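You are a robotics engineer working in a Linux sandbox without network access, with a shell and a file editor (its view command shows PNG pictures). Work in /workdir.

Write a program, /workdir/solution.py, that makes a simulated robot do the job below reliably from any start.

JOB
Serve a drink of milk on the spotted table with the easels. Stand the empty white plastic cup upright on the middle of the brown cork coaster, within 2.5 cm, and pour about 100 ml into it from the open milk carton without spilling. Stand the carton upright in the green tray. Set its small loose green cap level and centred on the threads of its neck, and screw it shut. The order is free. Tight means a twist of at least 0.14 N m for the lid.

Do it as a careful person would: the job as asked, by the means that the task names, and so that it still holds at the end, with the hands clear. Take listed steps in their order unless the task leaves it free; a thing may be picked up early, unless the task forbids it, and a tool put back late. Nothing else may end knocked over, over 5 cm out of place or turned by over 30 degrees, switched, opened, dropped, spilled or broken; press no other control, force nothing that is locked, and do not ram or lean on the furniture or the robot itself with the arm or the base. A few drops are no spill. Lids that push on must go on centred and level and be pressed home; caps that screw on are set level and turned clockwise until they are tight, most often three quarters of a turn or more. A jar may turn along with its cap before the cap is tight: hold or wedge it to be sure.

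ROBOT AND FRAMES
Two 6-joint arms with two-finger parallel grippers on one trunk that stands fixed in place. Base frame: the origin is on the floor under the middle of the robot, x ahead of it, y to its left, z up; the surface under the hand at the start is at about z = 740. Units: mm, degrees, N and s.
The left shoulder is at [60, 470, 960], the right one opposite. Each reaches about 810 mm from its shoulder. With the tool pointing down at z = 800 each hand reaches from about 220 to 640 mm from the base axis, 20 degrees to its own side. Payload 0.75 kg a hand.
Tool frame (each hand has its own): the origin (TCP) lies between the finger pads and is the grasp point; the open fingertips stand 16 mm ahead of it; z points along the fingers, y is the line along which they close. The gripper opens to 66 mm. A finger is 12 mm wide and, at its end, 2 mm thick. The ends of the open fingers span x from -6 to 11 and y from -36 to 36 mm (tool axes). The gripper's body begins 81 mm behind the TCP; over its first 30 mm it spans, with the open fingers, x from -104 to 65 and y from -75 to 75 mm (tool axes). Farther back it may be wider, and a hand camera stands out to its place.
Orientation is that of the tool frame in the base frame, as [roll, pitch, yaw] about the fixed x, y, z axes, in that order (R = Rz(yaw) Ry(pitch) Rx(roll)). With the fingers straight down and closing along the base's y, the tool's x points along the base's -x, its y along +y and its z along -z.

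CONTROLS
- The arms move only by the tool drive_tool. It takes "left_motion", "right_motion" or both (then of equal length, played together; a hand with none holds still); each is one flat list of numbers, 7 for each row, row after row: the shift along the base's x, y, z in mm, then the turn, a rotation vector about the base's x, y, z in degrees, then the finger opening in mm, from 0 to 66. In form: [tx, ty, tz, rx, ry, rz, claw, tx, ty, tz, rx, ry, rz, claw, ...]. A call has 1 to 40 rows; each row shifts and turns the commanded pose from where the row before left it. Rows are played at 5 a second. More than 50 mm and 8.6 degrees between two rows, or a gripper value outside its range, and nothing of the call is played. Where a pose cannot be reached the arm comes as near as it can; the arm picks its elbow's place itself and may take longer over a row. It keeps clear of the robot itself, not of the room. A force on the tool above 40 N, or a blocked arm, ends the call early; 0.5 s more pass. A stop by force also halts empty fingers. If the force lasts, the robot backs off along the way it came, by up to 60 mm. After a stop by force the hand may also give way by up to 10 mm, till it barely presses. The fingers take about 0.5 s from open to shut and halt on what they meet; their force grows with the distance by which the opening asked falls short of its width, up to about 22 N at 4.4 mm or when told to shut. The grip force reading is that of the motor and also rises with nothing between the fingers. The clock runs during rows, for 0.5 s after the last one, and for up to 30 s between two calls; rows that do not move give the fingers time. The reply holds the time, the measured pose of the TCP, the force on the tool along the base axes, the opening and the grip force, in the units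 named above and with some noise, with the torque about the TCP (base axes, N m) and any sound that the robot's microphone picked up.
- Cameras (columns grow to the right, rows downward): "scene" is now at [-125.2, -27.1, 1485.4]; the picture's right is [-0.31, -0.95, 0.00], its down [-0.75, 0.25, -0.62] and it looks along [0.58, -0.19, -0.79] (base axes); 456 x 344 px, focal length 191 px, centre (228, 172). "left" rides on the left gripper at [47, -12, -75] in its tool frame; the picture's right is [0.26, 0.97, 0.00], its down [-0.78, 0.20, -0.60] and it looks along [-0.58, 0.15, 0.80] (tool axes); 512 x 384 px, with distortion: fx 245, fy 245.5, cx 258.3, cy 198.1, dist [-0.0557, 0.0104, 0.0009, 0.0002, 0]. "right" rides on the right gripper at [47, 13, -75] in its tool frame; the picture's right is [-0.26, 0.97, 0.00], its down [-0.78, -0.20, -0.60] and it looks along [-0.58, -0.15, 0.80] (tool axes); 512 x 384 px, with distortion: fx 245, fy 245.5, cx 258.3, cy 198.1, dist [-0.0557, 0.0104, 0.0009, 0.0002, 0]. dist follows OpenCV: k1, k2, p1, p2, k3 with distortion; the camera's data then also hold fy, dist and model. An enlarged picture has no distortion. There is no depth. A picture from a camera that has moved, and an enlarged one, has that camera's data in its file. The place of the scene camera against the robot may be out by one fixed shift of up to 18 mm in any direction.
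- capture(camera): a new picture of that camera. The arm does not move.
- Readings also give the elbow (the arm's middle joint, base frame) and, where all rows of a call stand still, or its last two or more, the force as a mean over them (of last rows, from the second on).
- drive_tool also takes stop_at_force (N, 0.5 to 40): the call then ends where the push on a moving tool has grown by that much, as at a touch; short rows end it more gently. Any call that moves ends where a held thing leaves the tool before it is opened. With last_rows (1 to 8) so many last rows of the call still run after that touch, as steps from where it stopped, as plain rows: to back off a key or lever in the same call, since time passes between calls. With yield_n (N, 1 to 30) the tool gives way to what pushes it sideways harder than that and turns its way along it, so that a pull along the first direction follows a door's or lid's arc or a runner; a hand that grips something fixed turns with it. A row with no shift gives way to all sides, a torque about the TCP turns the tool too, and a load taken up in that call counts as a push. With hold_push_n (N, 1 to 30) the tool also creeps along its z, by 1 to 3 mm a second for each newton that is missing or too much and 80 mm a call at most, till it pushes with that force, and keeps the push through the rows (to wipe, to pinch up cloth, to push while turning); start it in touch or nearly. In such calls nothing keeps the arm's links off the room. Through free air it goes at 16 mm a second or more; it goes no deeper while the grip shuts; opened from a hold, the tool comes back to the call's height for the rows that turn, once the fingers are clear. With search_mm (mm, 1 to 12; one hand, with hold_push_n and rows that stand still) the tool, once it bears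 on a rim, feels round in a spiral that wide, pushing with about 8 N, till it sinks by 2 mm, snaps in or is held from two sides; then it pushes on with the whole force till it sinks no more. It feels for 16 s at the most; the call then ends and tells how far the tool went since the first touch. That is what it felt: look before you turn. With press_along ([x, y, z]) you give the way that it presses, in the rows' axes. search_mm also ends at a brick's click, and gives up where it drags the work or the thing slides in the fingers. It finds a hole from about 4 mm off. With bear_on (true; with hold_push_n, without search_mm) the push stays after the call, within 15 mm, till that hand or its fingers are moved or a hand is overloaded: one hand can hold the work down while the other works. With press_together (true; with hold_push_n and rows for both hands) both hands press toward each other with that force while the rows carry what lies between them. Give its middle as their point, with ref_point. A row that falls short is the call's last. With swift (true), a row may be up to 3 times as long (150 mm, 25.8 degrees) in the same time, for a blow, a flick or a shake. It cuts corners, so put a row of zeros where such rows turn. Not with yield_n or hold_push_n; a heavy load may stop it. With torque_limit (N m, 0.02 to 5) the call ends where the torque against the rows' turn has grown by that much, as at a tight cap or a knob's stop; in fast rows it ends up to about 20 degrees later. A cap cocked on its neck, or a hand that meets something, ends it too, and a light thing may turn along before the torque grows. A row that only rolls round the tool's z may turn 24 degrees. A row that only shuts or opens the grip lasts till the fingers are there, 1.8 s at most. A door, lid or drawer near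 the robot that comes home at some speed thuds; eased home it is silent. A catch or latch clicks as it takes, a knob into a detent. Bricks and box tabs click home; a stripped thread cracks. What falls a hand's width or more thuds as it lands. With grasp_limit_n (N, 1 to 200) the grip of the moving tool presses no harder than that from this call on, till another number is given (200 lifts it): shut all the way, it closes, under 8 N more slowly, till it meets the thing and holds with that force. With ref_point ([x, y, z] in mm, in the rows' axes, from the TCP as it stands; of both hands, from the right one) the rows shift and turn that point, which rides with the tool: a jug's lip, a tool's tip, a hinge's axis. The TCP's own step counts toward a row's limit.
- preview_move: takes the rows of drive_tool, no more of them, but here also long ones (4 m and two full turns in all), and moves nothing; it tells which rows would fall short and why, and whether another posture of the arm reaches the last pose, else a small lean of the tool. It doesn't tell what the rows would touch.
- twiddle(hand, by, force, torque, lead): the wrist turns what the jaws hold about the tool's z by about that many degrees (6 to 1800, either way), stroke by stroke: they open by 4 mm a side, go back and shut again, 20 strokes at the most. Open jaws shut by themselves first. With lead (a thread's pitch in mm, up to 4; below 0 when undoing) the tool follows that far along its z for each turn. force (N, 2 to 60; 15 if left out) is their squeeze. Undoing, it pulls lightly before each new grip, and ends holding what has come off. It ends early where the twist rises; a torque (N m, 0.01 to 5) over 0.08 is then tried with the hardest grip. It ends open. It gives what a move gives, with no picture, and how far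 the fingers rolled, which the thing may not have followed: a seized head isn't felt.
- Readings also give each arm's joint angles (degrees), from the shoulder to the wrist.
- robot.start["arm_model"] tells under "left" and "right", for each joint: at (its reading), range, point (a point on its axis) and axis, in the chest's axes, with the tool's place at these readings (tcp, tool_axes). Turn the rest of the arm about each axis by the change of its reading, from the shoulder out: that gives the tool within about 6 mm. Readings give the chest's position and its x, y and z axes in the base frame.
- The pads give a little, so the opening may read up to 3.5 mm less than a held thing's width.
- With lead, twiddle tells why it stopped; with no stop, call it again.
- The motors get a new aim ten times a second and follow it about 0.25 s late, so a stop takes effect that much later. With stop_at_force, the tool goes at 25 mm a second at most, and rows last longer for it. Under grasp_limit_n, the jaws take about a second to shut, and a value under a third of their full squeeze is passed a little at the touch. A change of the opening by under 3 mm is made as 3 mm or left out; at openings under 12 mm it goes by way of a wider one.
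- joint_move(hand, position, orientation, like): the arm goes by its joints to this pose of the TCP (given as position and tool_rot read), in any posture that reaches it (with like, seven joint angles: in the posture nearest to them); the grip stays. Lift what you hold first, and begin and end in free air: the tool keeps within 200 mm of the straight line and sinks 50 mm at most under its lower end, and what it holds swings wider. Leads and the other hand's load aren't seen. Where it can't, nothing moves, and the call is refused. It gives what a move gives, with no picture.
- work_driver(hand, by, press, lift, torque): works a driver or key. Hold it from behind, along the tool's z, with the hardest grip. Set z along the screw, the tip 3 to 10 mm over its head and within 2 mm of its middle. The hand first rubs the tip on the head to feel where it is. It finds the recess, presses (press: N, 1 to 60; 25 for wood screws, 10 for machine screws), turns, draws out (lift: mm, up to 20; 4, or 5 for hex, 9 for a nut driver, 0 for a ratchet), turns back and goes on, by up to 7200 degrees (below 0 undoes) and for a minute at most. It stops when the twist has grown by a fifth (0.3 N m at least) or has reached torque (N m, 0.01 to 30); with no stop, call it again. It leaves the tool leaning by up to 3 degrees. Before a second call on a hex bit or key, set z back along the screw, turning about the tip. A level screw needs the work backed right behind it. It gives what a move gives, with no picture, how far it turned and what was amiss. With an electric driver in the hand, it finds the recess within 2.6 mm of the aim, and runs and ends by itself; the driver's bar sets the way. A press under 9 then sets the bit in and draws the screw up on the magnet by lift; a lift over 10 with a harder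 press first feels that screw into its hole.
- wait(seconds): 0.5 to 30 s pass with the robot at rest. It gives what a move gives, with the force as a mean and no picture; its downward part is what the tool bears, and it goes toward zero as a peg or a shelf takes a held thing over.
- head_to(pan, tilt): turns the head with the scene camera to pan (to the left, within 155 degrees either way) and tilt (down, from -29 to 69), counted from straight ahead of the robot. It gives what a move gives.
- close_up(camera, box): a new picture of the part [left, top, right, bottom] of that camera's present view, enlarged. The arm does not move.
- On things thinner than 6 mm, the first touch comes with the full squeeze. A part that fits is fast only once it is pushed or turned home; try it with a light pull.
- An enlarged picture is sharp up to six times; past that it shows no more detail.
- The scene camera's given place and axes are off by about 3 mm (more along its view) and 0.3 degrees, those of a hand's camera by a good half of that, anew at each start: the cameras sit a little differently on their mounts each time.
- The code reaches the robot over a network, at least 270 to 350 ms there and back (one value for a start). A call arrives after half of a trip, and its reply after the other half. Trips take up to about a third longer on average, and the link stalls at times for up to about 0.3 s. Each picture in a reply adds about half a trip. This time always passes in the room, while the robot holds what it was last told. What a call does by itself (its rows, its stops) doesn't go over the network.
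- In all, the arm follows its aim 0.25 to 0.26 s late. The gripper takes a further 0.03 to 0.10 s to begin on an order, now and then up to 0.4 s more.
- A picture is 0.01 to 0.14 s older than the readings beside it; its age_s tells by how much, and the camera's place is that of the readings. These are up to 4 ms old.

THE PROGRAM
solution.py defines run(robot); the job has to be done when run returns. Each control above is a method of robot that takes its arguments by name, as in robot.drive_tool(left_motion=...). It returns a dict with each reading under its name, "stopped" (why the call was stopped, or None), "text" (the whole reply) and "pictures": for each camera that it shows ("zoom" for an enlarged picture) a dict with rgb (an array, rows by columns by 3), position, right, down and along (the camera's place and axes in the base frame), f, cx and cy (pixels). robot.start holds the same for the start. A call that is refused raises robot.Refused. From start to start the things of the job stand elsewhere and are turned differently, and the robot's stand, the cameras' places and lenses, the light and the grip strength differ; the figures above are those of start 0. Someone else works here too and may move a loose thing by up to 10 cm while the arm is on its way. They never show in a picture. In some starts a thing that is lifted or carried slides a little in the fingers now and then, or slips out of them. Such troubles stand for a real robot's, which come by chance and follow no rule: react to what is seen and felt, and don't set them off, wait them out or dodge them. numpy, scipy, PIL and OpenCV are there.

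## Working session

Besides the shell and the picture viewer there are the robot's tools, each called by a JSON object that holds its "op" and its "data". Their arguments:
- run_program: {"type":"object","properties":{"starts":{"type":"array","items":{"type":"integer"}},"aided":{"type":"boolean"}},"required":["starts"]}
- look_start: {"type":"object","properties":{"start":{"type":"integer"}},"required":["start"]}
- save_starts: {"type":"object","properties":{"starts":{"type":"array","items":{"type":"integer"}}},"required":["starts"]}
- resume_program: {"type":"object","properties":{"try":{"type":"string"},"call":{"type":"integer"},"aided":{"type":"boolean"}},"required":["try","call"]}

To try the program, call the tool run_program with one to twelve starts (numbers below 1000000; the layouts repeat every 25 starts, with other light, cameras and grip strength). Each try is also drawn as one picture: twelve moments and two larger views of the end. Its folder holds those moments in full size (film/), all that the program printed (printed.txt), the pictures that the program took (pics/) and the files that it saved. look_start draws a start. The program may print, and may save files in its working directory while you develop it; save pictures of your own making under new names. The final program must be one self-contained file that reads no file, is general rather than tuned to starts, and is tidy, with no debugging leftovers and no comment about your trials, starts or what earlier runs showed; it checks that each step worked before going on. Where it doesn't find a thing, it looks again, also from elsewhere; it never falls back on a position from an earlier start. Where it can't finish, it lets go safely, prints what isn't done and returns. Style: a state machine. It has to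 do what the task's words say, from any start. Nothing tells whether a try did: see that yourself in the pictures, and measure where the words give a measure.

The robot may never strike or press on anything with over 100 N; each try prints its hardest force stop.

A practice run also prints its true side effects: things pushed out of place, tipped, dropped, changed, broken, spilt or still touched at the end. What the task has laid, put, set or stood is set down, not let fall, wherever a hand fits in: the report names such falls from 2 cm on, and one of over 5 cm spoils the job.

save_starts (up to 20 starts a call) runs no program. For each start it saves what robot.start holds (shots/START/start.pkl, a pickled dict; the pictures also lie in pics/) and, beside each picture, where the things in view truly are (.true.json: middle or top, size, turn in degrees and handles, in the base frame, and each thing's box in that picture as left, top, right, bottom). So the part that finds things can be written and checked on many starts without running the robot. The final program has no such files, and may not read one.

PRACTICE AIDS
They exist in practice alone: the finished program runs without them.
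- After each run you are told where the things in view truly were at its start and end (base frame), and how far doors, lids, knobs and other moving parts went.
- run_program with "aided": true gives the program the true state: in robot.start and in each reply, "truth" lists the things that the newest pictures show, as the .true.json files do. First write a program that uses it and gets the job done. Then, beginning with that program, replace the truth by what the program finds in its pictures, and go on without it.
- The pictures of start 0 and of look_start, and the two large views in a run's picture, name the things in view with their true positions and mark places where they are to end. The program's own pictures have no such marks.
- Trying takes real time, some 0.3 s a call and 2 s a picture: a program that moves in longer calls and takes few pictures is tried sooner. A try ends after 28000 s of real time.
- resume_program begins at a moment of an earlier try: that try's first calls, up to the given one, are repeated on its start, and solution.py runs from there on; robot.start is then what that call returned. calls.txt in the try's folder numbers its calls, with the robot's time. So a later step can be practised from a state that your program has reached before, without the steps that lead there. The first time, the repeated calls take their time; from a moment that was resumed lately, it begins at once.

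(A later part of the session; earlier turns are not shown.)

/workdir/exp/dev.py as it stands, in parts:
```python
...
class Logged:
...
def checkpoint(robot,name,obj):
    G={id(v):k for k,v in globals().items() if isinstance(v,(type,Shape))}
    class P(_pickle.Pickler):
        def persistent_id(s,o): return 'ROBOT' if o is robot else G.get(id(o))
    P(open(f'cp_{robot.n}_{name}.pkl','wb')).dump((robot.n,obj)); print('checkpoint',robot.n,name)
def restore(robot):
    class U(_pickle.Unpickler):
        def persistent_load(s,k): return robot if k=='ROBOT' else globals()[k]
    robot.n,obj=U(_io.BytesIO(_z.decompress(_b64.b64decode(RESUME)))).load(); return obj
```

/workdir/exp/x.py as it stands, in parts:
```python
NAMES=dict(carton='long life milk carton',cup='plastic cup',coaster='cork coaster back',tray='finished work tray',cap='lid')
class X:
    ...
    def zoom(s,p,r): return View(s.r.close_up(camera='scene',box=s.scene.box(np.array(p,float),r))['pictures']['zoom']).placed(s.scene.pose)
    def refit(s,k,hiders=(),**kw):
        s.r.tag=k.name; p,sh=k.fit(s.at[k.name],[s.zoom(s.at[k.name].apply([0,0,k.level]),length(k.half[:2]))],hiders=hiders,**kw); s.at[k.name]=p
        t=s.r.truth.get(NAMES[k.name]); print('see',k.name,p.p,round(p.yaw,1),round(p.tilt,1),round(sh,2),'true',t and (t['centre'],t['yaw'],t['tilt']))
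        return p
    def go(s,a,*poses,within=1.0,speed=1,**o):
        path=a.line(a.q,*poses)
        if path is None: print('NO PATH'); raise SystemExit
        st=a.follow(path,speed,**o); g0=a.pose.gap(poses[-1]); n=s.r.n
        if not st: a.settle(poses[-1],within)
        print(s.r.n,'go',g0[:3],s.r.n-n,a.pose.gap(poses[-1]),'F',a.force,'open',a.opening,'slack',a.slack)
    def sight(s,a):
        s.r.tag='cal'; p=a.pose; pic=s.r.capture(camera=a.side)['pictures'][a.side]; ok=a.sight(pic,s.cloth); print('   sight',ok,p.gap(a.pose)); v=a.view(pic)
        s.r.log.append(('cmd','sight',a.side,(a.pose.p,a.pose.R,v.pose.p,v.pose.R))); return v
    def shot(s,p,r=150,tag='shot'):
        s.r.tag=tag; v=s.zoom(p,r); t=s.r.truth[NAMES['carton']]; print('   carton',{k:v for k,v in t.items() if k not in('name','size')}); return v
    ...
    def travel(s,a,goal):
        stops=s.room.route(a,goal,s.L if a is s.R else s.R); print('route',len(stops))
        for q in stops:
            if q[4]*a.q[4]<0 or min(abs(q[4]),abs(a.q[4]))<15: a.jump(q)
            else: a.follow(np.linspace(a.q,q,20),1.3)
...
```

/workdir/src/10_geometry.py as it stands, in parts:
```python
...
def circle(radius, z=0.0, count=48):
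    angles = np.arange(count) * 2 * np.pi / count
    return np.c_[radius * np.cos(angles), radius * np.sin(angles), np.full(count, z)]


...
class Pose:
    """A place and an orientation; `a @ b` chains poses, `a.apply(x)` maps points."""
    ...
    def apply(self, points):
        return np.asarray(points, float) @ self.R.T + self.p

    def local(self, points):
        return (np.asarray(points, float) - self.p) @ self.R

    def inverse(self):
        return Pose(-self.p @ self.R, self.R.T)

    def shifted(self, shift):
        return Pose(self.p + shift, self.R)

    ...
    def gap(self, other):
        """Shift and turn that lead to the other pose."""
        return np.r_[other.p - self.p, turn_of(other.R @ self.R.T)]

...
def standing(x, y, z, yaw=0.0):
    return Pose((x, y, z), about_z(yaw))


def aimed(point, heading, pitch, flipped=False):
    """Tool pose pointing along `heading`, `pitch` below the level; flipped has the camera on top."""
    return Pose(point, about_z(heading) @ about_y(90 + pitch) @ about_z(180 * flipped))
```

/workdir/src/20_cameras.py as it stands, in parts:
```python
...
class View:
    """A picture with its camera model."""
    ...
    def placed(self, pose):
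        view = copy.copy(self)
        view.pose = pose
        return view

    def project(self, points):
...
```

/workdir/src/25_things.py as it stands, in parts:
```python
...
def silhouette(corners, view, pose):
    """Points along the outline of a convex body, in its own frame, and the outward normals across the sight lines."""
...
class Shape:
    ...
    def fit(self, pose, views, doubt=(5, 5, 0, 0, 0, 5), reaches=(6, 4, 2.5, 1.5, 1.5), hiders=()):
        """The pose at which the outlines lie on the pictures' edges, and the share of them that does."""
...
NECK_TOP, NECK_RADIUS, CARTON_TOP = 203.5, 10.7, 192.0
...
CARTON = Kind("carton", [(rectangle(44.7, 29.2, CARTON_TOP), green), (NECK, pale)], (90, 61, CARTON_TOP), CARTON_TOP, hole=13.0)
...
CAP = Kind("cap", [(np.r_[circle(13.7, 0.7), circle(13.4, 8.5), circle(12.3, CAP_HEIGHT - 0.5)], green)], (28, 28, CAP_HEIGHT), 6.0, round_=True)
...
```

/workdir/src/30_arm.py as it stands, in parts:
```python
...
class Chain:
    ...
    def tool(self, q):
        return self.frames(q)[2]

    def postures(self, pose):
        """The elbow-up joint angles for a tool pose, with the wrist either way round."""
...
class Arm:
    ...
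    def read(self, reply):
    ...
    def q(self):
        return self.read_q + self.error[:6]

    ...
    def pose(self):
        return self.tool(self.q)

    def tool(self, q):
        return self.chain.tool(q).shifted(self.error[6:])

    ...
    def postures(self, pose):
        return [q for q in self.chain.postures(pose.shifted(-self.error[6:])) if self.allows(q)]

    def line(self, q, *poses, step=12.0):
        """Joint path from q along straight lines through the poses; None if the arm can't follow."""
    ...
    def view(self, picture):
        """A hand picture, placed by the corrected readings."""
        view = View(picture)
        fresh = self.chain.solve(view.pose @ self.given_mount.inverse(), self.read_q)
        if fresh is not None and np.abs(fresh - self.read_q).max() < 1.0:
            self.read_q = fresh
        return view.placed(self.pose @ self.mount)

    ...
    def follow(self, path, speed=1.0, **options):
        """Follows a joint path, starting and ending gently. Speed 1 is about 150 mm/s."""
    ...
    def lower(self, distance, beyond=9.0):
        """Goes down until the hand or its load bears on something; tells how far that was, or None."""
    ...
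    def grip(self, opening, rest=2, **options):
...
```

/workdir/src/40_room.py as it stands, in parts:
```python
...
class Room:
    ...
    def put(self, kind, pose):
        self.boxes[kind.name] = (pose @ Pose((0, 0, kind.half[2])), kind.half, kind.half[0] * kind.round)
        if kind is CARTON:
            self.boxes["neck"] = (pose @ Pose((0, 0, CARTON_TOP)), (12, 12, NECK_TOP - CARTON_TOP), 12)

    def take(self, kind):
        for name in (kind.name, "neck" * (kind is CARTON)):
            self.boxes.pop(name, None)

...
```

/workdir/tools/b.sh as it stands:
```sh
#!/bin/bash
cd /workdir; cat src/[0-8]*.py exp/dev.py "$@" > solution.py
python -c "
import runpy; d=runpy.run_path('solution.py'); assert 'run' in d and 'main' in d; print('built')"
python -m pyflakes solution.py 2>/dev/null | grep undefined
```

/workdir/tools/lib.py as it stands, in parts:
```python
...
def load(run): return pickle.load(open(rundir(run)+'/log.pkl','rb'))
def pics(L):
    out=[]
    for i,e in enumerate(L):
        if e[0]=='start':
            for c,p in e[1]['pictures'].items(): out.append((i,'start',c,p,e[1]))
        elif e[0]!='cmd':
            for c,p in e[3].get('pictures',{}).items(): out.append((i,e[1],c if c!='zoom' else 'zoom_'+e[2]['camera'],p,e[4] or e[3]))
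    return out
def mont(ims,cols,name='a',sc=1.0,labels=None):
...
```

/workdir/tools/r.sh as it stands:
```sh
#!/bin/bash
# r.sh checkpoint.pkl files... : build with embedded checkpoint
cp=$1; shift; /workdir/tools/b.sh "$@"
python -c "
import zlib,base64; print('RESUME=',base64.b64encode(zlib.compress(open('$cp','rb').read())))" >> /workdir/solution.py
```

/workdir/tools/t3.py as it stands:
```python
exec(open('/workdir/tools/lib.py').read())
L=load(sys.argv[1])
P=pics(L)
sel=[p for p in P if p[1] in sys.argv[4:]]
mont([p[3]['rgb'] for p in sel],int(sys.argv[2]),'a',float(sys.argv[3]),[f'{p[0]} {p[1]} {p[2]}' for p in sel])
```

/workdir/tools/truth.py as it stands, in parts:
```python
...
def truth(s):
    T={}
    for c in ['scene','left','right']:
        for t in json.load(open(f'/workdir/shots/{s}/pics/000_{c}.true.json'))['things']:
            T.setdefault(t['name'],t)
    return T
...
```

View /workdir/view/a.png

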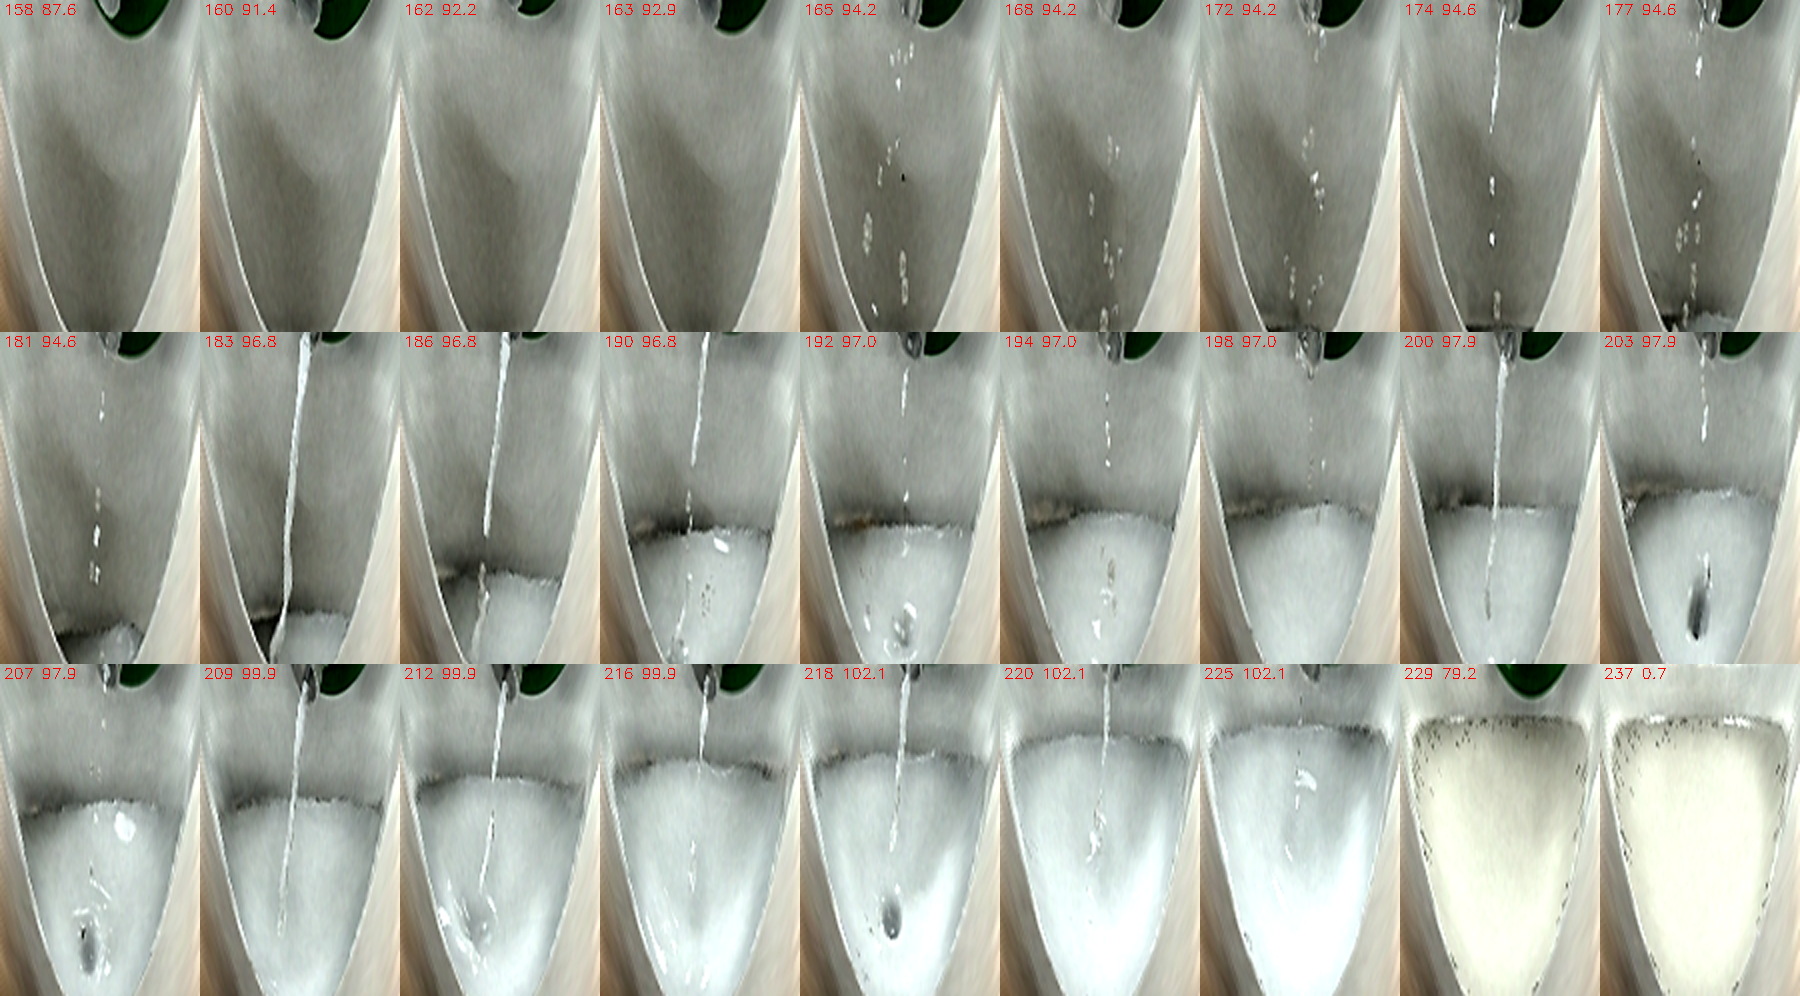

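View /workdir/view/b.png

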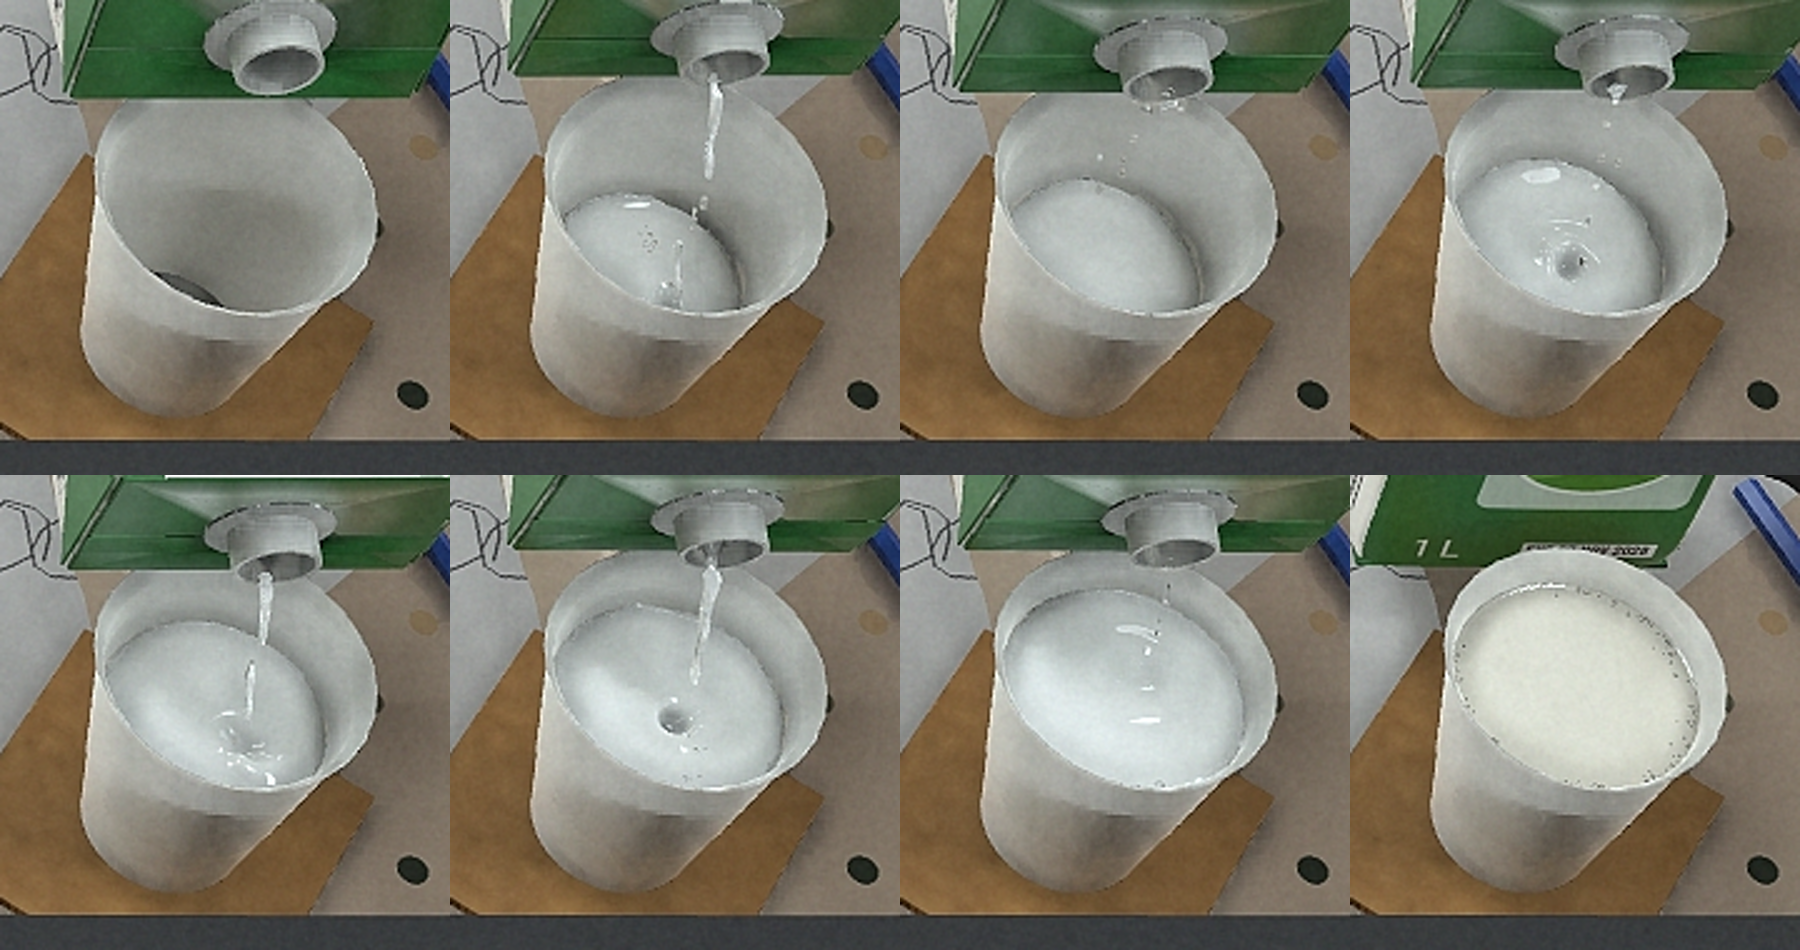

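```bash
cd /workdir && tail -3 runs/015_start0/calls.txt | cut -c1-150; cat > exp/e7.py <<'E'
def tr(x,n):
    t=x.r.truth[NAMES[n]]; return {k:v for k,v in t.items() if k not in('name','size')}
def main(robot):
    x,cup,h,sign,inv=restore(robot); L,R=x.L,x.R; held=inv.inverse()
    t=x.at['tray']; c=R.pose@held; dest=standing(t.p[0]-10,t.p[1]+15,744,90)
    x.go(R,dest.shifted([0,0,45])@inv,speed=.6,within=3); x.go(R,dest.shifted([0,0,15])@inv,speed=.4,within=1.5)
    print('lowered',R.lower(15),R.force); x.at['carton']=R.pose@held; c=x.refit(CARTON,doubt=(4,4,2,1,1,3)); x.room.put(CARTON,c)
    cap=x.refit(CAP)
    g=aimed(cap.p+[0,0,18],0,90); 
    x.travel(L,min(L.postures(g.shifted([0,0,110])),key=lambda q:np.abs(q-L.q).sum())); x.go(L,g.shifted([0,0,110])); v=x.sight(L); x.go(L,g.shifted([0,0,50])); v=x.sight(L)
    p,sh=CAP.fit(cap,[v],(4,4,0,0,0,0)); print('cap by hand',cap.gap(p),sh); cap=p
    g=aimed(cap.p+[0,0,18],0,90); L.grip(44); x.go(L,g.shifted([0,0,16]),speed=.4,within=.7); v=x.sight(L)
    p,sh=CAP.fit(cap,[v],(4,4,0,0,0,0)); print('cap by hand',cap.gap(p),sh); cap=p
    g=aimed(cap.p+[0,0,18.5],0,90); x.go(L,g,speed=.3,within=.7); x.sight(L)
    print('grip',L.grip(0,grasp_limit_n=12),robot.last['left_grip_force']); v=x.sight(L); p,sh=CAP.fit(cap,[v],(4,4,1,0,0,0)); hc=L.pose.inverse()@p; print('held',hc.p,sh)
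    x.go(L,g.shifted([0,0,60]),speed=.5,within=9); v=x.sight(L); p,sh=CAP.fit(L.pose@hc,[v],(2,2,1,3,3,0)); print('held',L.pose.local(p.p),p.tilt,sh,tr(x,'cap'))
    neck=c@Pose((0,0,NECK_TOP)); over=lambda d:aimed(neck.p+[0,0,d],0,90).shifted(-aimed((0,0,0),0,90).R@hc.p)
    x.go(L,g.shifted([0,0,270]),over(70),within=1.5); v=x.sight(L); x.shot(neck.p,60)
    p,sh=CARTON.fit(c,[v],(4,4,1,1,1,2)); print('carton by hand',c.gap(p),sh)
    x.go(L,over(30),within=1); v=x.sight(L); x.shot(neck.p,60)
    checkpoint(robot,'over',(x,c,hc,inv))
E
tools/r.sh runs/015_start0/cp_140_poured.pkl exp/x.py exp/e7.py
```

```text
138 229.2 s close_up
139 236.8 s drive_tool
140 237.1 s close_up
built
```

{"op": "resume_program", "data": {"try": "015_start0", "call": 140, "aided": true}}

```text
start 0: the program ran to its end; ended at 276 s after 22 calls; force stops 4, the hardest at 46 N; side effects: long life carton is still touched; picture: runs/016_start0/film.png
truly, at the start (base frame, mm): plastic cup middle [535.0, -242.0, 782.0], turned 17.0 degrees; cork coaster back middle [247.0, -226.0, 742.0], turned 144.0 degrees; long life milk carton middle [414.0, -154.0, 842.0], turned 52.0 degrees; finished tray top [340.0, 40.0, 744.0], turned -90.0 degrees; finished work tray middle [340.0, 40.0, 752.0], turned -90.0 degrees; lid middle [300.0, 170.0, 745.0], turned -180.0 degrees; near table easel board middle [573.0, 178.0, 909.0], turned to 56.2 degrees (shut 20.0, open 80.0); flower painting middle [539.0, 228.0, 885.0], turned -90.0 degrees; coloured pencil middle [278.0, -349.0, 744.0], turned -160.0 degrees; pencil sketch middle [405.0, -225.0, 740.0], its own corners [[396.0, -43.0, 740.0], [231.0, -173.0, 740.0], [414.0, -407.0, 741.0], [579.0, -277.0, 740.0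]], 100% lying open; blank canvas middle [554.0, -582.0, 952.0], turned -90.0 degrees; far table easel board middle [543.0, -572.0, 909.0], turned to 56.2 degrees (shut 20.0, open 80.0)
truly, at the end (base frame, mm): plastic cup middle [249.0, -229.0, 786.0], turned 28.0 degrees; cork coaster back middle [247.0, -227.0, 742.0], turned 143.0 degrees; long life milk carton middle [338.0, 53.0, 846.0], turned 89.0 degrees; finished work tray middle [341.0, 40.0, 752.0], turned -90.0 degrees; lid middle [300.0, 170.0, 745.0], turned -180.0 degrees; flower painting middle [539.0, 228.0, 885.0], turned -90.0 degrees; near table easel board middle [573.0, 178.0, 909.0], turned to 56.2 degrees (shut 20.0, open 80.0); pencil sketch middle [405.0, -225.0, 740.0], its own corners [[396.0, -43.0, 740.0], [231.0, -173.0, 740.0], [414.0, -407.0, 741.0], [579.0, -277.0, 740.0]], 100% lying open; coloured pencil middle [278.0, -349.0, 744.0], turned -160.0 degrees
truly, parts that move: near table easel board turns from 20 (shut) to 80 (open) degrees: 56.2 at the start, 56.2 to 56.2 on the way, 56.2 at the end; far table easel board turns from 20 (shut) to 80 (open) degrees: 56.2 at the start, 56.2 to 56.2 on the way, 56.2 at the end; far table easel stay turns from -45 (shut) to 60 (open) degrees: 0.2 at the start, 0.2 to 0.2 on the way, 0.2 at the end
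142 go [-2.9 -0.4 -3.4] 1 [-0.8 -0.1 -1.4 -0.4  0.1 -0. ] F [3.2 3.8 1.5] open 60.5 slack [ 0.1 -0.1  0.1  0.3 -0.5 -0.4]
143 go [ 0.9 -0.1 -0.4] 0 [ 0.9 -0.1 -0.4 -0.2  0.7 -0.3] F [ -8.2 -10.3   5.1] open 60.5 slack [ 0.  -0.1  0.1  0.4 -0.2  0.4]
lowered 13.332582092202188 [-0.4  1.8 -4.1]
see carton [335.7  62.4 745.6] 91.3 1.3 0.85 true ([331.0, 57.0, 846.0], 90.0, 0)
see cap [305.8 170.7 740. ] 0.1 0.0 1.0 true ([300.0, 170.0, 745.0], -180.0, 0)
route 1
150 go [0.3 0.1 1.2] 1 [-0.1  0.3  0.1  0.3 -0.  -0. ] F [-0.8  0.1 -9.3] open 65.9 slack [ 0.1 -0.2  0.  -0.1 -0.1 -0. ]
   sight True [-0.9  0.8  0.3 -0.  -0.1  0.3]
   STOP 152 stopped in row 6 (left hand): the force on the tool passed its limit at 46 N (the readings are from after the stop); the commanded pose is now the measured one
152 go [ -9.7   8.7 -51. ] 0 [ -9.7   8.7 -51.    4.3   3.1   0.3] F [-3.4  5.8  0.4] open 65.9 slack [ 0.1 -0.2  0.  -0.1 -0.1 -0. ]
   sight True [ 0.4  0.6 -0.3  0.1 -0.1  0. ]
cap by hand [ 0.9  0.5 -0.  -0.  -0.  -0. ] 0.6607142857142857
   STOP 155 stopped in row 7 (left hand): the force on the tool passed its limit at 42 N (the readings are from after the stop); the commanded pose is now the measured one
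155 go [-14.9  12.4 -83.7] 0 [-14.9  12.4 -83.7   5.7   4.7   0.5] F [-3.4  6.4  1.4] open 44.1 slack [ 0.1 -0.2  0.  -0.1 -0.1 -0. ]
   sight True [ 0.5  0.3 -0.3 -0.  -0.1  0.1]
cap by hand [-0.1  0.  -0.  -0.  -0.  -0. ] 0.6785714285714286
   STOP 157 stopped in row 8 (left hand): the force on the tool passed its limit at 40 N (the readings are from after the stop); the commanded pose is now the measured one
157 go [-20.4  17.1 -97.5] 0 [-20.4  17.1 -97.5   7.7   6.1   0.4] F [-0.9  4.1  0.7] open 44.1 slack [ 0.1 -0.2  0.  -0.1 -0.1 -0. ]
   sight False [ 0.3  0.2 -0.7  0.  -0.1  0. ]
grip 0.0 16.9
   sight True [ 0.1  0.2  0.3 -0.2 -0.1  0.1]
held [ 33.   31.4 110.5] 0.6964285714285714
   STOP 161 stopped in row 8 (left hand): the force on the tool passed its limit at 40 N (the readings are from after the stop); the commanded pose is now the measured one
161 go [-17.8  14.  -39.5] 0 [-17.8  14.  -39.5   5.7   4.8   0.3] F [ 4.7 -3.6  4.2] open 0.0 slack [ 0.1 -0.2  0.  -0.1 -0.1 -0. ]
   sight False [ 0.3  0.1 -0.  -0.1 -0.1  0. ]
held [ 32.3  30.3 110.6] 2.770124040078868 0.16071428571428573 {'centre': [300.0, 170.0, 745.0], 'yaw': -180.0, 'tilt': 0, 'foot_top_z': [740.0, 751.0]}
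NO PATH
```

View /workdir/runs/016_start0/film.png

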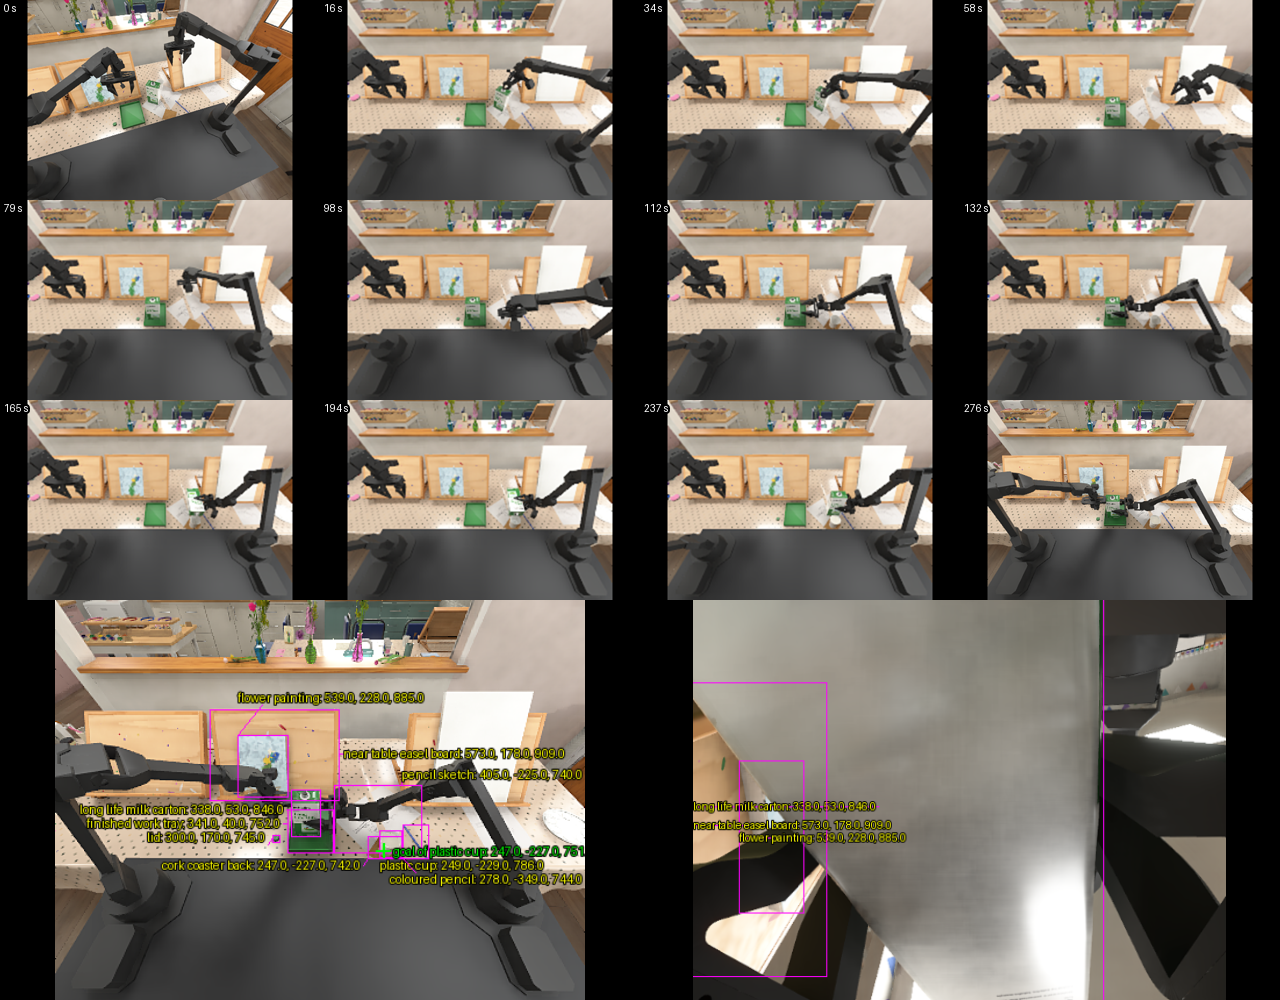

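```bash
cd /workdir && cat > exp/e7.py <<'E'
def tr(x,n):
    t=x.r.truth[NAMES[n]]; return {k:v for k,v in t.items() if k not in('name','size')}
def main(robot):
    x,cup,h,sign,inv=restore(robot); L,R=x.L,x.R; held=inv.inverse(); x.room.take(CARTON)
    cap=x.refit(CAP)
    g=aimed(cap.p+[0,0,18],0,90); 
    x.travel(L,min(L.postures(g.shifted([0,0,110])),key=lambda q:np.abs(q-L.q).sum())); x.go(L,g.shifted([0,0,110])); v=x.sight(L); x.go(L,g.shifted([0,0,50])); v=x.sight(L)
    p,sh=CAP.fit(cap,[v],(4,4,0,0,0,0)); print('cap by hand',cap.gap(p),sh); cap=p
    g=aimed(cap.p+[0,0,18],0,90); L.grip(44); x.go(L,g.shifted([0,0,16]),speed=.4,within=.7); v=x.sight(L)
    p,sh=CAP.fit(cap,[v],(4,4,0,0,0,0)); print('cap by hand',cap.gap(p),sh); cap=p
    g=aimed(cap.p+[0,0,18.5],0,90); x.go(L,g,speed=.3,within=.7); x.sight(L)
    print('grip',L.grip(0,grasp_limit_n=12),robot.last['left_grip_force']); v=x.sight(L); p,sh=CAP.fit(cap,[v],(4,4,1,0,0,0)); hc=L.pose.inverse()@p; print('held',hc.p,sh)
    x.go(L,g.shifted([0,0,60]),speed=.5,within=9); v=x.sight(L); p,sh=CAP.fit(L.pose@hc,[v],(2,2,1,3,3,0)); print('held',L.pose.local(p.p),p.tilt,sh,tr(x,'cap'))
    x.go(L,g.shifted([0,0,270]),within=9)
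    t=x.at['tray']; c=R.pose@held; dest=standing(t.p[0]-10,t.p[1]+15,744,90)
    x.go(R,dest.shifted([0,0,45])@inv,speed=.6,within=3); x.go(R,dest.shifted([0,0,15])@inv,speed=.4,within=1.5)
    print('lowered',R.lower(15),R.force); x.at['carton']=R.pose@held; c=x.refit(CARTON,doubt=(4,4,2,1,1,3)); x.room.put(CARTON,c)
    neck=c@Pose((0,0,NECK_TOP)); over=lambda d:aimed(neck.p+[0,0,d],0,90).shifted(-aimed((0,0,0),0,90).R@hc.p)
    x.go(L,over(60),within=1.5); v=x.sight(L); x.shot(neck.p,60)
    p,sh=CARTON.fit(c,[v],(4,4,1,1,1,2)); print('carton by hand',c.gap(p),sh)
    x.go(L,over(30),within=1); v=x.sight(L); x.shot(neck.p,60)
    checkpoint(robot,'over',(x,c,hc,inv))
E
tools/r.sh runs/015_start0/cp_140_poured.pkl exp/x.py exp/e7.py
```

```text
built
```

{"op": "resume_program", "data": {"try": "015_start0", "call": 140, "aided": true}}

```text
start 0: the program ran to its end; ended at 312 s after 49 calls; force stops 0; side effects: long life carton is still touched; long life carton/cap is still touched; picture: runs/017_start0/film.png
truly, at the start (base frame, mm): plastic cup middle [535.0, -242.0, 782.0], turned 17.0 degrees; cork coaster back middle [247.0, -226.0, 742.0], turned 144.0 degrees; long life milk carton middle [414.0, -154.0, 842.0], turned 52.0 degrees; finished tray top [340.0, 40.0, 744.0], turned -90.0 degrees; finished work tray middle [340.0, 40.0, 752.0], turned -90.0 degrees; lid middle [300.0, 170.0, 745.0], turned -180.0 degrees; near table easel board middle [573.0, 178.0, 909.0], turned to 56.2 degrees (shut 20.0, open 80.0); flower painting middle [539.0, 228.0, 885.0], turned -90.0 degrees; coloured pencil middle [278.0, -349.0, 744.0], turned -160.0 degrees; pencil sketch middle [405.0, -225.0, 740.0], its own corners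 [[396.0, -43.0, 740.0], [231.0, -173.0, 740.0], [414.0, -407.0, 741.0], [579.0, -277.0, 740.0]], 100% lying open; blank canvas middle [554.0, -582.0, 952.0], turned -90.0 degrees; far table easel board middle [543.0, -572.0, 909.0], turned to 56.2 degrees (shut 20.0, open 80.0)
truly, at the end (base frame, mm): plastic cup middle [249.0, -229.0, 786.0], turned 28.0 degrees; cork coaster back middle [247.0, -227.0, 742.0], turned 143.0 degrees; long life milk carton middle [331.0, 56.0, 846.0], turned 90.0 degrees; lid middle [329.0, 56.0, 984.0], turned -179.0 degrees; finished work tray middle [340.0, 40.0, 752.0], turned -90.0 degrees; flower painting middle [539.0, 228.0, 885.0], turned -90.0 degrees; near table easel board middle [573.0, 178.0, 909.0], turned to 56.2 degrees (shut 20.0, open 80.0); pencil sketch middle [405.0, -225.0, 740.0], its own corners [[396.0, -43.0, 740.0], [231.0, -173.0, 740.0], [414.0, -407.0, 741.0], [579.0, -277.0, 740.0]], 100% lying open; coloured pencil middle [278.0, -349.0, 744.0], turned -160.0 degrees
truly, parts that move: near table easel board turns from 20 (shut) to 80 (open) degrees: 56.2 at the start, 56.2 to 56.2 on the way, 56.2 at the end; far table easel board turns from 20 (shut) to 80 (open) degrees: 56.2 at the start, 56.2 to 56.2 on the way, 56.2 at the end
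see cap [305.7 170.7 740. ] 0.1 0.0 1.0 true ([300.0, 170.0, 745.0], -180.0, 0)
route 1
144 go [-1.4  1.4 -0.3] 1 [ 0.1 -0.9  0.1 -0.2 -0.2  0.2] F [ 0.2 -0.5  3.9] open 65.9 slack [-0.1 -0.1  0.2  0.  -0.3  0.2]
   sight True [-1.   0.6  0.2 -0.  -0.1  0.3]
147 go [ 0.9 -1.5  0.5] 1 [-0.4  0.1  0.9  0.   0.1  0.1] F [-8.4 10.7  3.9] open 65.9 slack [ 0.  -0.1 -0.  -0.1 -0.   0.2]
   sight True [ 0.5  0.3  0.1  0.  -0.1  0.1]
cap by hand [ 1.5  0.5 -0.  -0.  -0.   0. ] 0.625
156 go [-0.4 -0.2 -0.9] 6 [-1.3  1.5  0.4  0.3  0.1 -0.3] F [-11.1  11.    4.7] open 44.1 slack [ 0.1 -0.2 -0.2  0.   0.4  0.2]
   sight True [ 0.5  0.1 -0.1  0.  -0.1  0.1]
cap by hand [-1.5 -1.3 -0.   0.   0.   0. ] 0.7413793103448276
164 go [ 0.2 -0.3 -1.1] 6 [ 0.8  1.5 -0.3  0.3  0.1  0.3] F [-0.9  2.6 -6.6] open 44.1 slack [ 0.1 -0.1 -0.  -0.  -0.1  0.2]
   sight True [ 0.3 -0.1 -0.2 -0.  -0.1 -0. ]
grip 26.5 10.3
   sight True [ 0.3 -0.1  0.  -0.1 -0.1  0.1]
held [ 0.4  0.5 21.3] 0.6896551724137931
168 go [ 0.3  0.5 -0.1] 0 [ 0.3  0.5 -0.1  0.3  0.3 -0.2] F [-2.1  2.3 -9.5] open 26.5 slack [-0.   0.1 -0.3  0.   0.4 -0.1]
   sight True [-0.5 -0.1  0.3 -0.2 -0.4 -0.1]
held [ 0.1  0.2 21.8] 0.32923806854275567 0.7931034482758621 {'centre': [299.0, 169.0, 804.0], 'yaw': -179.0, 'tilt': 0, 'foot_top_z': [799.0, 810.0]}
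170 go [-0.7 -1.1 -1.1] 0 [-0.7 -1.1 -1.1  0.1 -0.1  0.1] F [  0.3   0.3 -10.3] open 26.5 slack [ 0.3  0.2 -0.2 -0.2  0.2  0.2]
172 go [-2.6  0.9 -3.6] 1 [ 0.3 -0.4 -1.  -0.5  0.1 -0.2] F [-6.3 -9.8  3.3] open 60.5 slack [ 0.1  0.  -0.1  0.3 -0.3 -0.2]
176 go [-0.5 -1.3  0.9] 3 [ 1.  -0.5 -0.9 -0.   0.1 -0.5] F [ -2.   -2.1 -14.9] open 60.5 slack [ 0.1 -0.6  0.3  0.7 -0.3 -0.4]
lowered 13.7200839744512 [  4.7   5.6 -11.4]
see carton [335.5  60.2 745.3] 90.8 0.9 0.89 true ([331.0, 56.0, 845.0], 90.0, 0)
182 go [ 1.5  0.3 -0.4] 2 [ 0.3 -0.  -0.7  0.  -0.1  0.1] F [ -3.6   5.8 -10. ] open 26.5 slack [-0.   0.1 -0.1  0.   0.1  0.1]
   sight True [ 0.3 -1.5 -1.5  0.2  0.1 -0.1]
   carton {'centre': [332.0, 56.0, 846.0], 'yaw': 90.0, 'tilt': 0, 'foot_top_z': [744.0, 947.0]}
carton by hand [ 0.5 -0.9 -0.1 -0.   0.1 -1.1] 0.5773809523809523
187 go [-0.3  0.3  1.2] 2 [ 0.6  0.4  0.3  0.5 -0.2 -0.1] F [ 0.2 -3.   3.5] open 26.5 slack [ 0.1 -0.1 -0.2 -0.1  0.1 -0. ]
   sight True [ 0.2  0.  -0.2  0.   0.   0.1]
   carton {'centre': [331.0, 56.0, 846.0], 'yaw': 90.0, 'tilt': 0, 'foot_top_z': [744.0, 947.0]}
checkpoint 189 over
```

```bash
cd /workdir && python tools/t3.py 017 4 0.9 cal shot
```

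```text
(no output)
```

View /workdir/view/a.png

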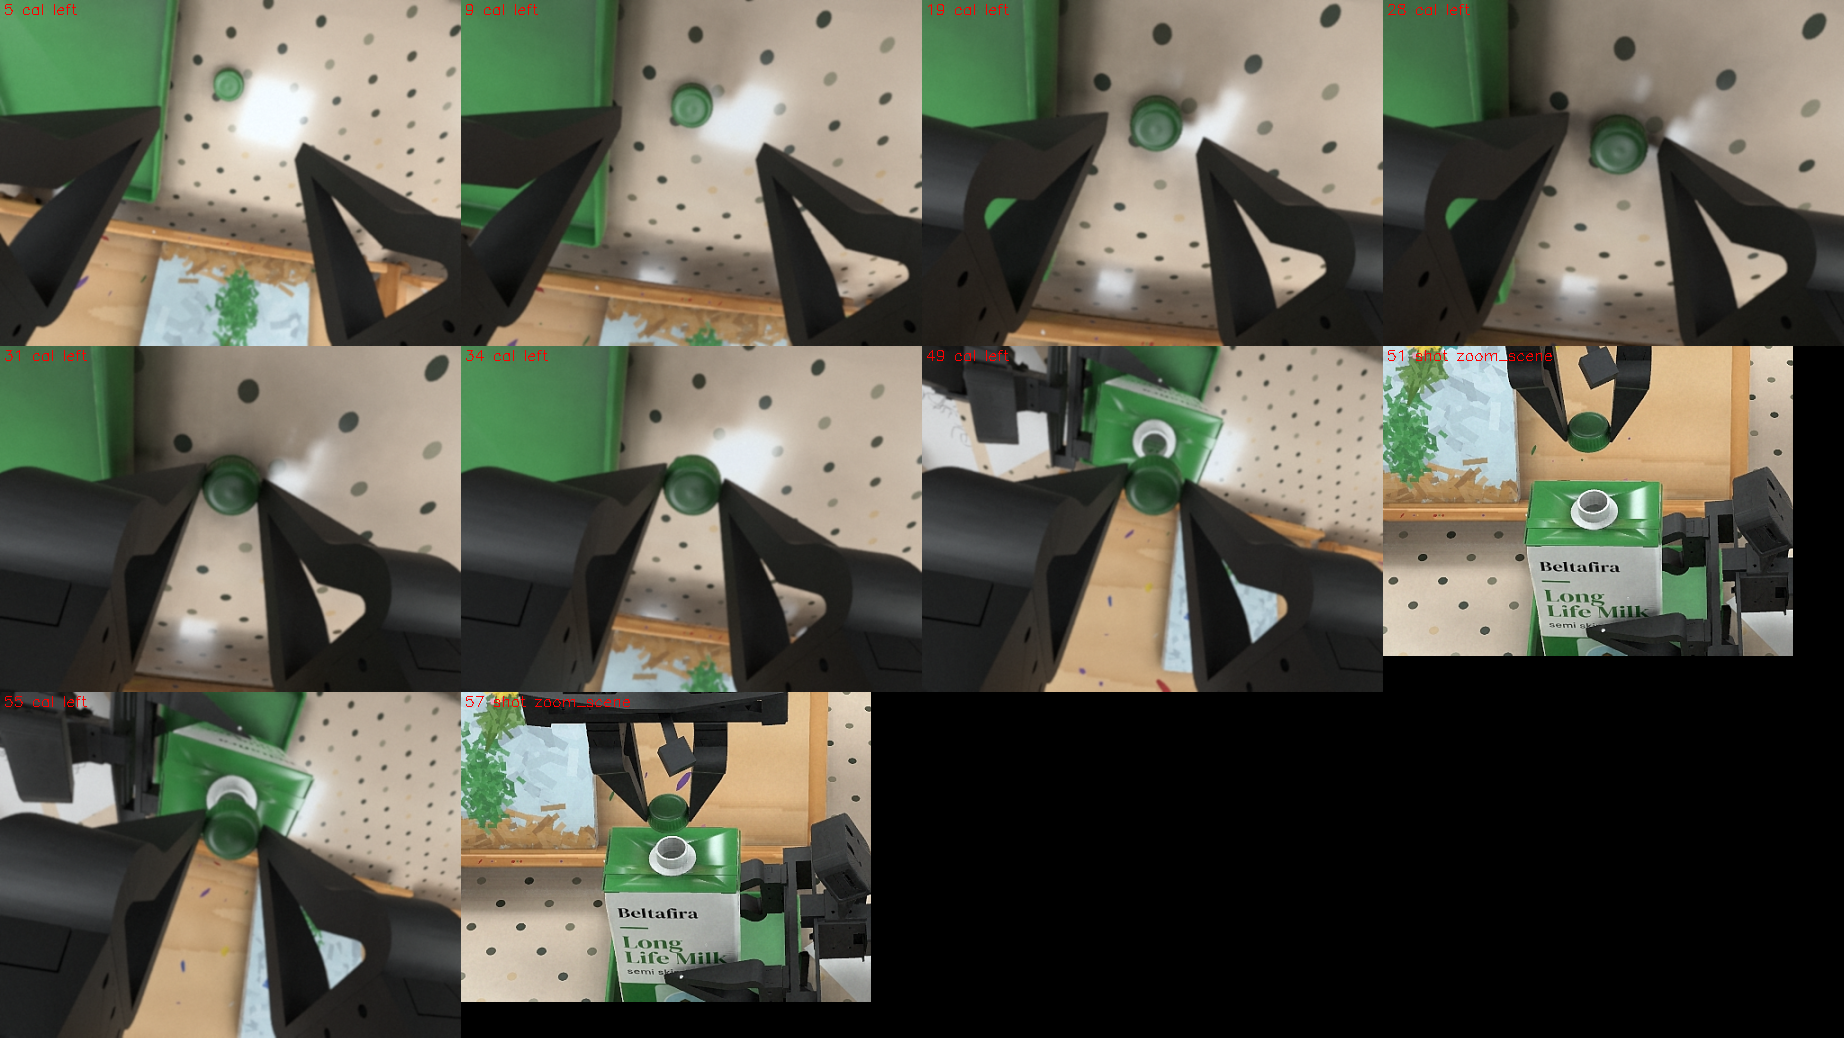

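```bash
cd /workdir && cat > tools/c1.py <<'E'
exec(open('/workdir/tools/lib.py').read())
L0=load('015'); scene=[Pose(*e[3]) for e in L0 if e[0]=='cmd' and e[1]=='scene'][0]
L=load('017'); P={p[0]:p for p in pics(L)}
def draw(v,shapes,sc=3,crop=None):
    im=cv2.resize(v.rgb,None,fx=sc,fy=sc,interpolation=cv2.INTER_CUBIC)
    for k,p in shapes:
        for c,_ in k.parts:
            pts,_=silhouette(c,v,p)
            for u in (v.project(p.apply(pts))+.5)*sc-.5: cv2.circle(im,tuple(np.round(u).astype(int)),1,(255,0,0),-1)
    c=((v.project(shapes[0][1].p)+.5)*sc).astype(int); return im[max(c[1]-250,0):c[1]+250,max(c[0]-220,0):c[0]+220]
ims=[]
for i,j,d in ((49,51,60),(55,57,30)):
    e=L[i+1][3]; tool=Pose(e[0],e[1]); h=View(P[i][3]).placed(Pose(e[2],e[3])); s=View(P[j][3]).placed(scene)
    cap=standing(*tool.apply([0,0,20]),0); c=standing(335.5,60.2,745,90)
    for vs in ([h],[s],[h,s]):
        p,sh=CAP.fit(cap,vs,(4,4,4,.5,.5,0)); q,sh2=CARTON.fit(c,vs,(4,4,4,1,1,2),hiders=[p.apply(CAP.parts[0][0])])
        print(len(vs),p.p,round(sh,2),tool.local(p.p),q.apply([0,0,NECK_TOP]),round(sh2,2),p.p-q.apply([0,0,NECK_TOP]))
    print([ (t['name'],t['centre']) for t in L[j][3]['truth'] if t['name'] in('lid','long life milk carton')])
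    ims+=[draw(v,[(CAP,p),(CARTON,q)]) for v in (h,s)]
mont(ims,4)
E
python tools/c1.py
```

```text
1 [ 335.47   55.51 1007.54] 0.57 [ 0.58  0.42 21.75] [336.64  56.27 948.91] 0.57 [-1.17 -0.75 58.63]
1 [ 337.38   54.9  1008.36] 0.67 [-1.34 -0.19 20.92] [335.47  56.43 949.36] 0.87 [ 1.92 -1.53 59.01]
2 [ 334.36   55.4  1010.95] 0.44 [ 1.69  0.31 18.34] [336.72  56.51 947.91] 0.71 [-2.35 -1.11 63.05]
[('long life milk carton', [332.0, 56.0, 846.0]), ('lid', [330.0, 54.0, 1016.0])]
1 [334.67  56.05 977.15] 0.69 [ 1.05  0.15 22.43] [336.41  56.03 948.6 ] 0.48 [-1.74  0.02 28.54]
1 [335.13  56.1  977.87] 0.55 [ 0.59  0.2  21.7 ] [335.25  56.33 949.19] 0.81 [-0.12 -0.23 28.67]
2 [333.99  55.75 978.7 ] 0.55 [ 1.74 -0.15 20.88] [336.52  56.46 947.71] 0.64 [-2.53 -0.71 30.99]
[('long life milk carton', [331.0, 56.0, 846.0]), ('lid', [329.0, 56.0, 984.0])]
```

View /workdir/view/a.png

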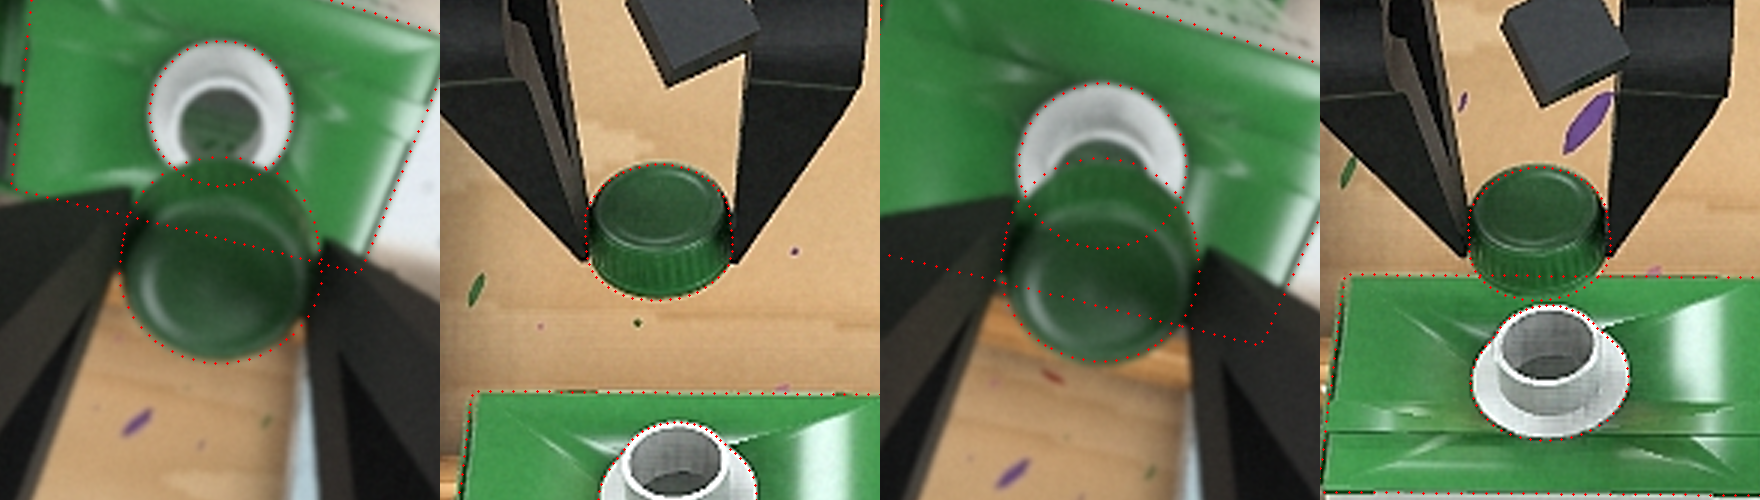

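```bash
cd /workdir && cat > exp/e8.py <<'E'
def tr(x,n):
    t=x.r.truth[NAMES[n]]; return {k:v for k,v in t.items() if k not in('name','size')}
def main(robot):
    x,c,hc,inv=restore(robot); L,R=x.L,x.R
    def both():
        h=L.view(robot.capture(camera='left')['pictures']['left']); s=x.zoom(c.apply([0,0,NECK_TOP+10]),60); return [h,s]
    robot.tag='shot'; vs=both(); p,sh=CAP.fit(standing(*L.pose.apply([0,0,20]),0),vs,(4,4,4,.5,.5,0)); q,sh2=CARTON.fit(c,vs,(4,4,4,1,1,2),hiders=[p.apply(CAP.parts[0][0])])
    neck=q.apply([0,0,NECK_TOP]); off=L.pose.p-p.p; print(p.p-neck)
    g=lambda d:aimed(neck+off+[0,0,d],0,90)
    x.go(L,g(4),speed=.3,within=.7); both(); print(tr(x,'cap'),tr(x,'carton'))
    for d in (-1,-4,-7,-10):
        L.follow(L.line(L.q,g(d)),.25,free=False,rest=3); both(); print(d,L.pose.p-off-neck,L.force,tr(x,'cap'))
    checkpoint(robot,'on',(x,c,hc,inv))
    r=robot.twiddle(hand='left',by=720,force=15,torque=.2,lead=3); L.read(r); print(r['text'][:900]); both(); print(L.pose.p-off-neck,tr(x,'cap'),tr(x,'carton'))
E
tools/r.sh runs/017_start0/cp_189_over.pkl exp/x.py exp/e8.py
```

```text
built
```

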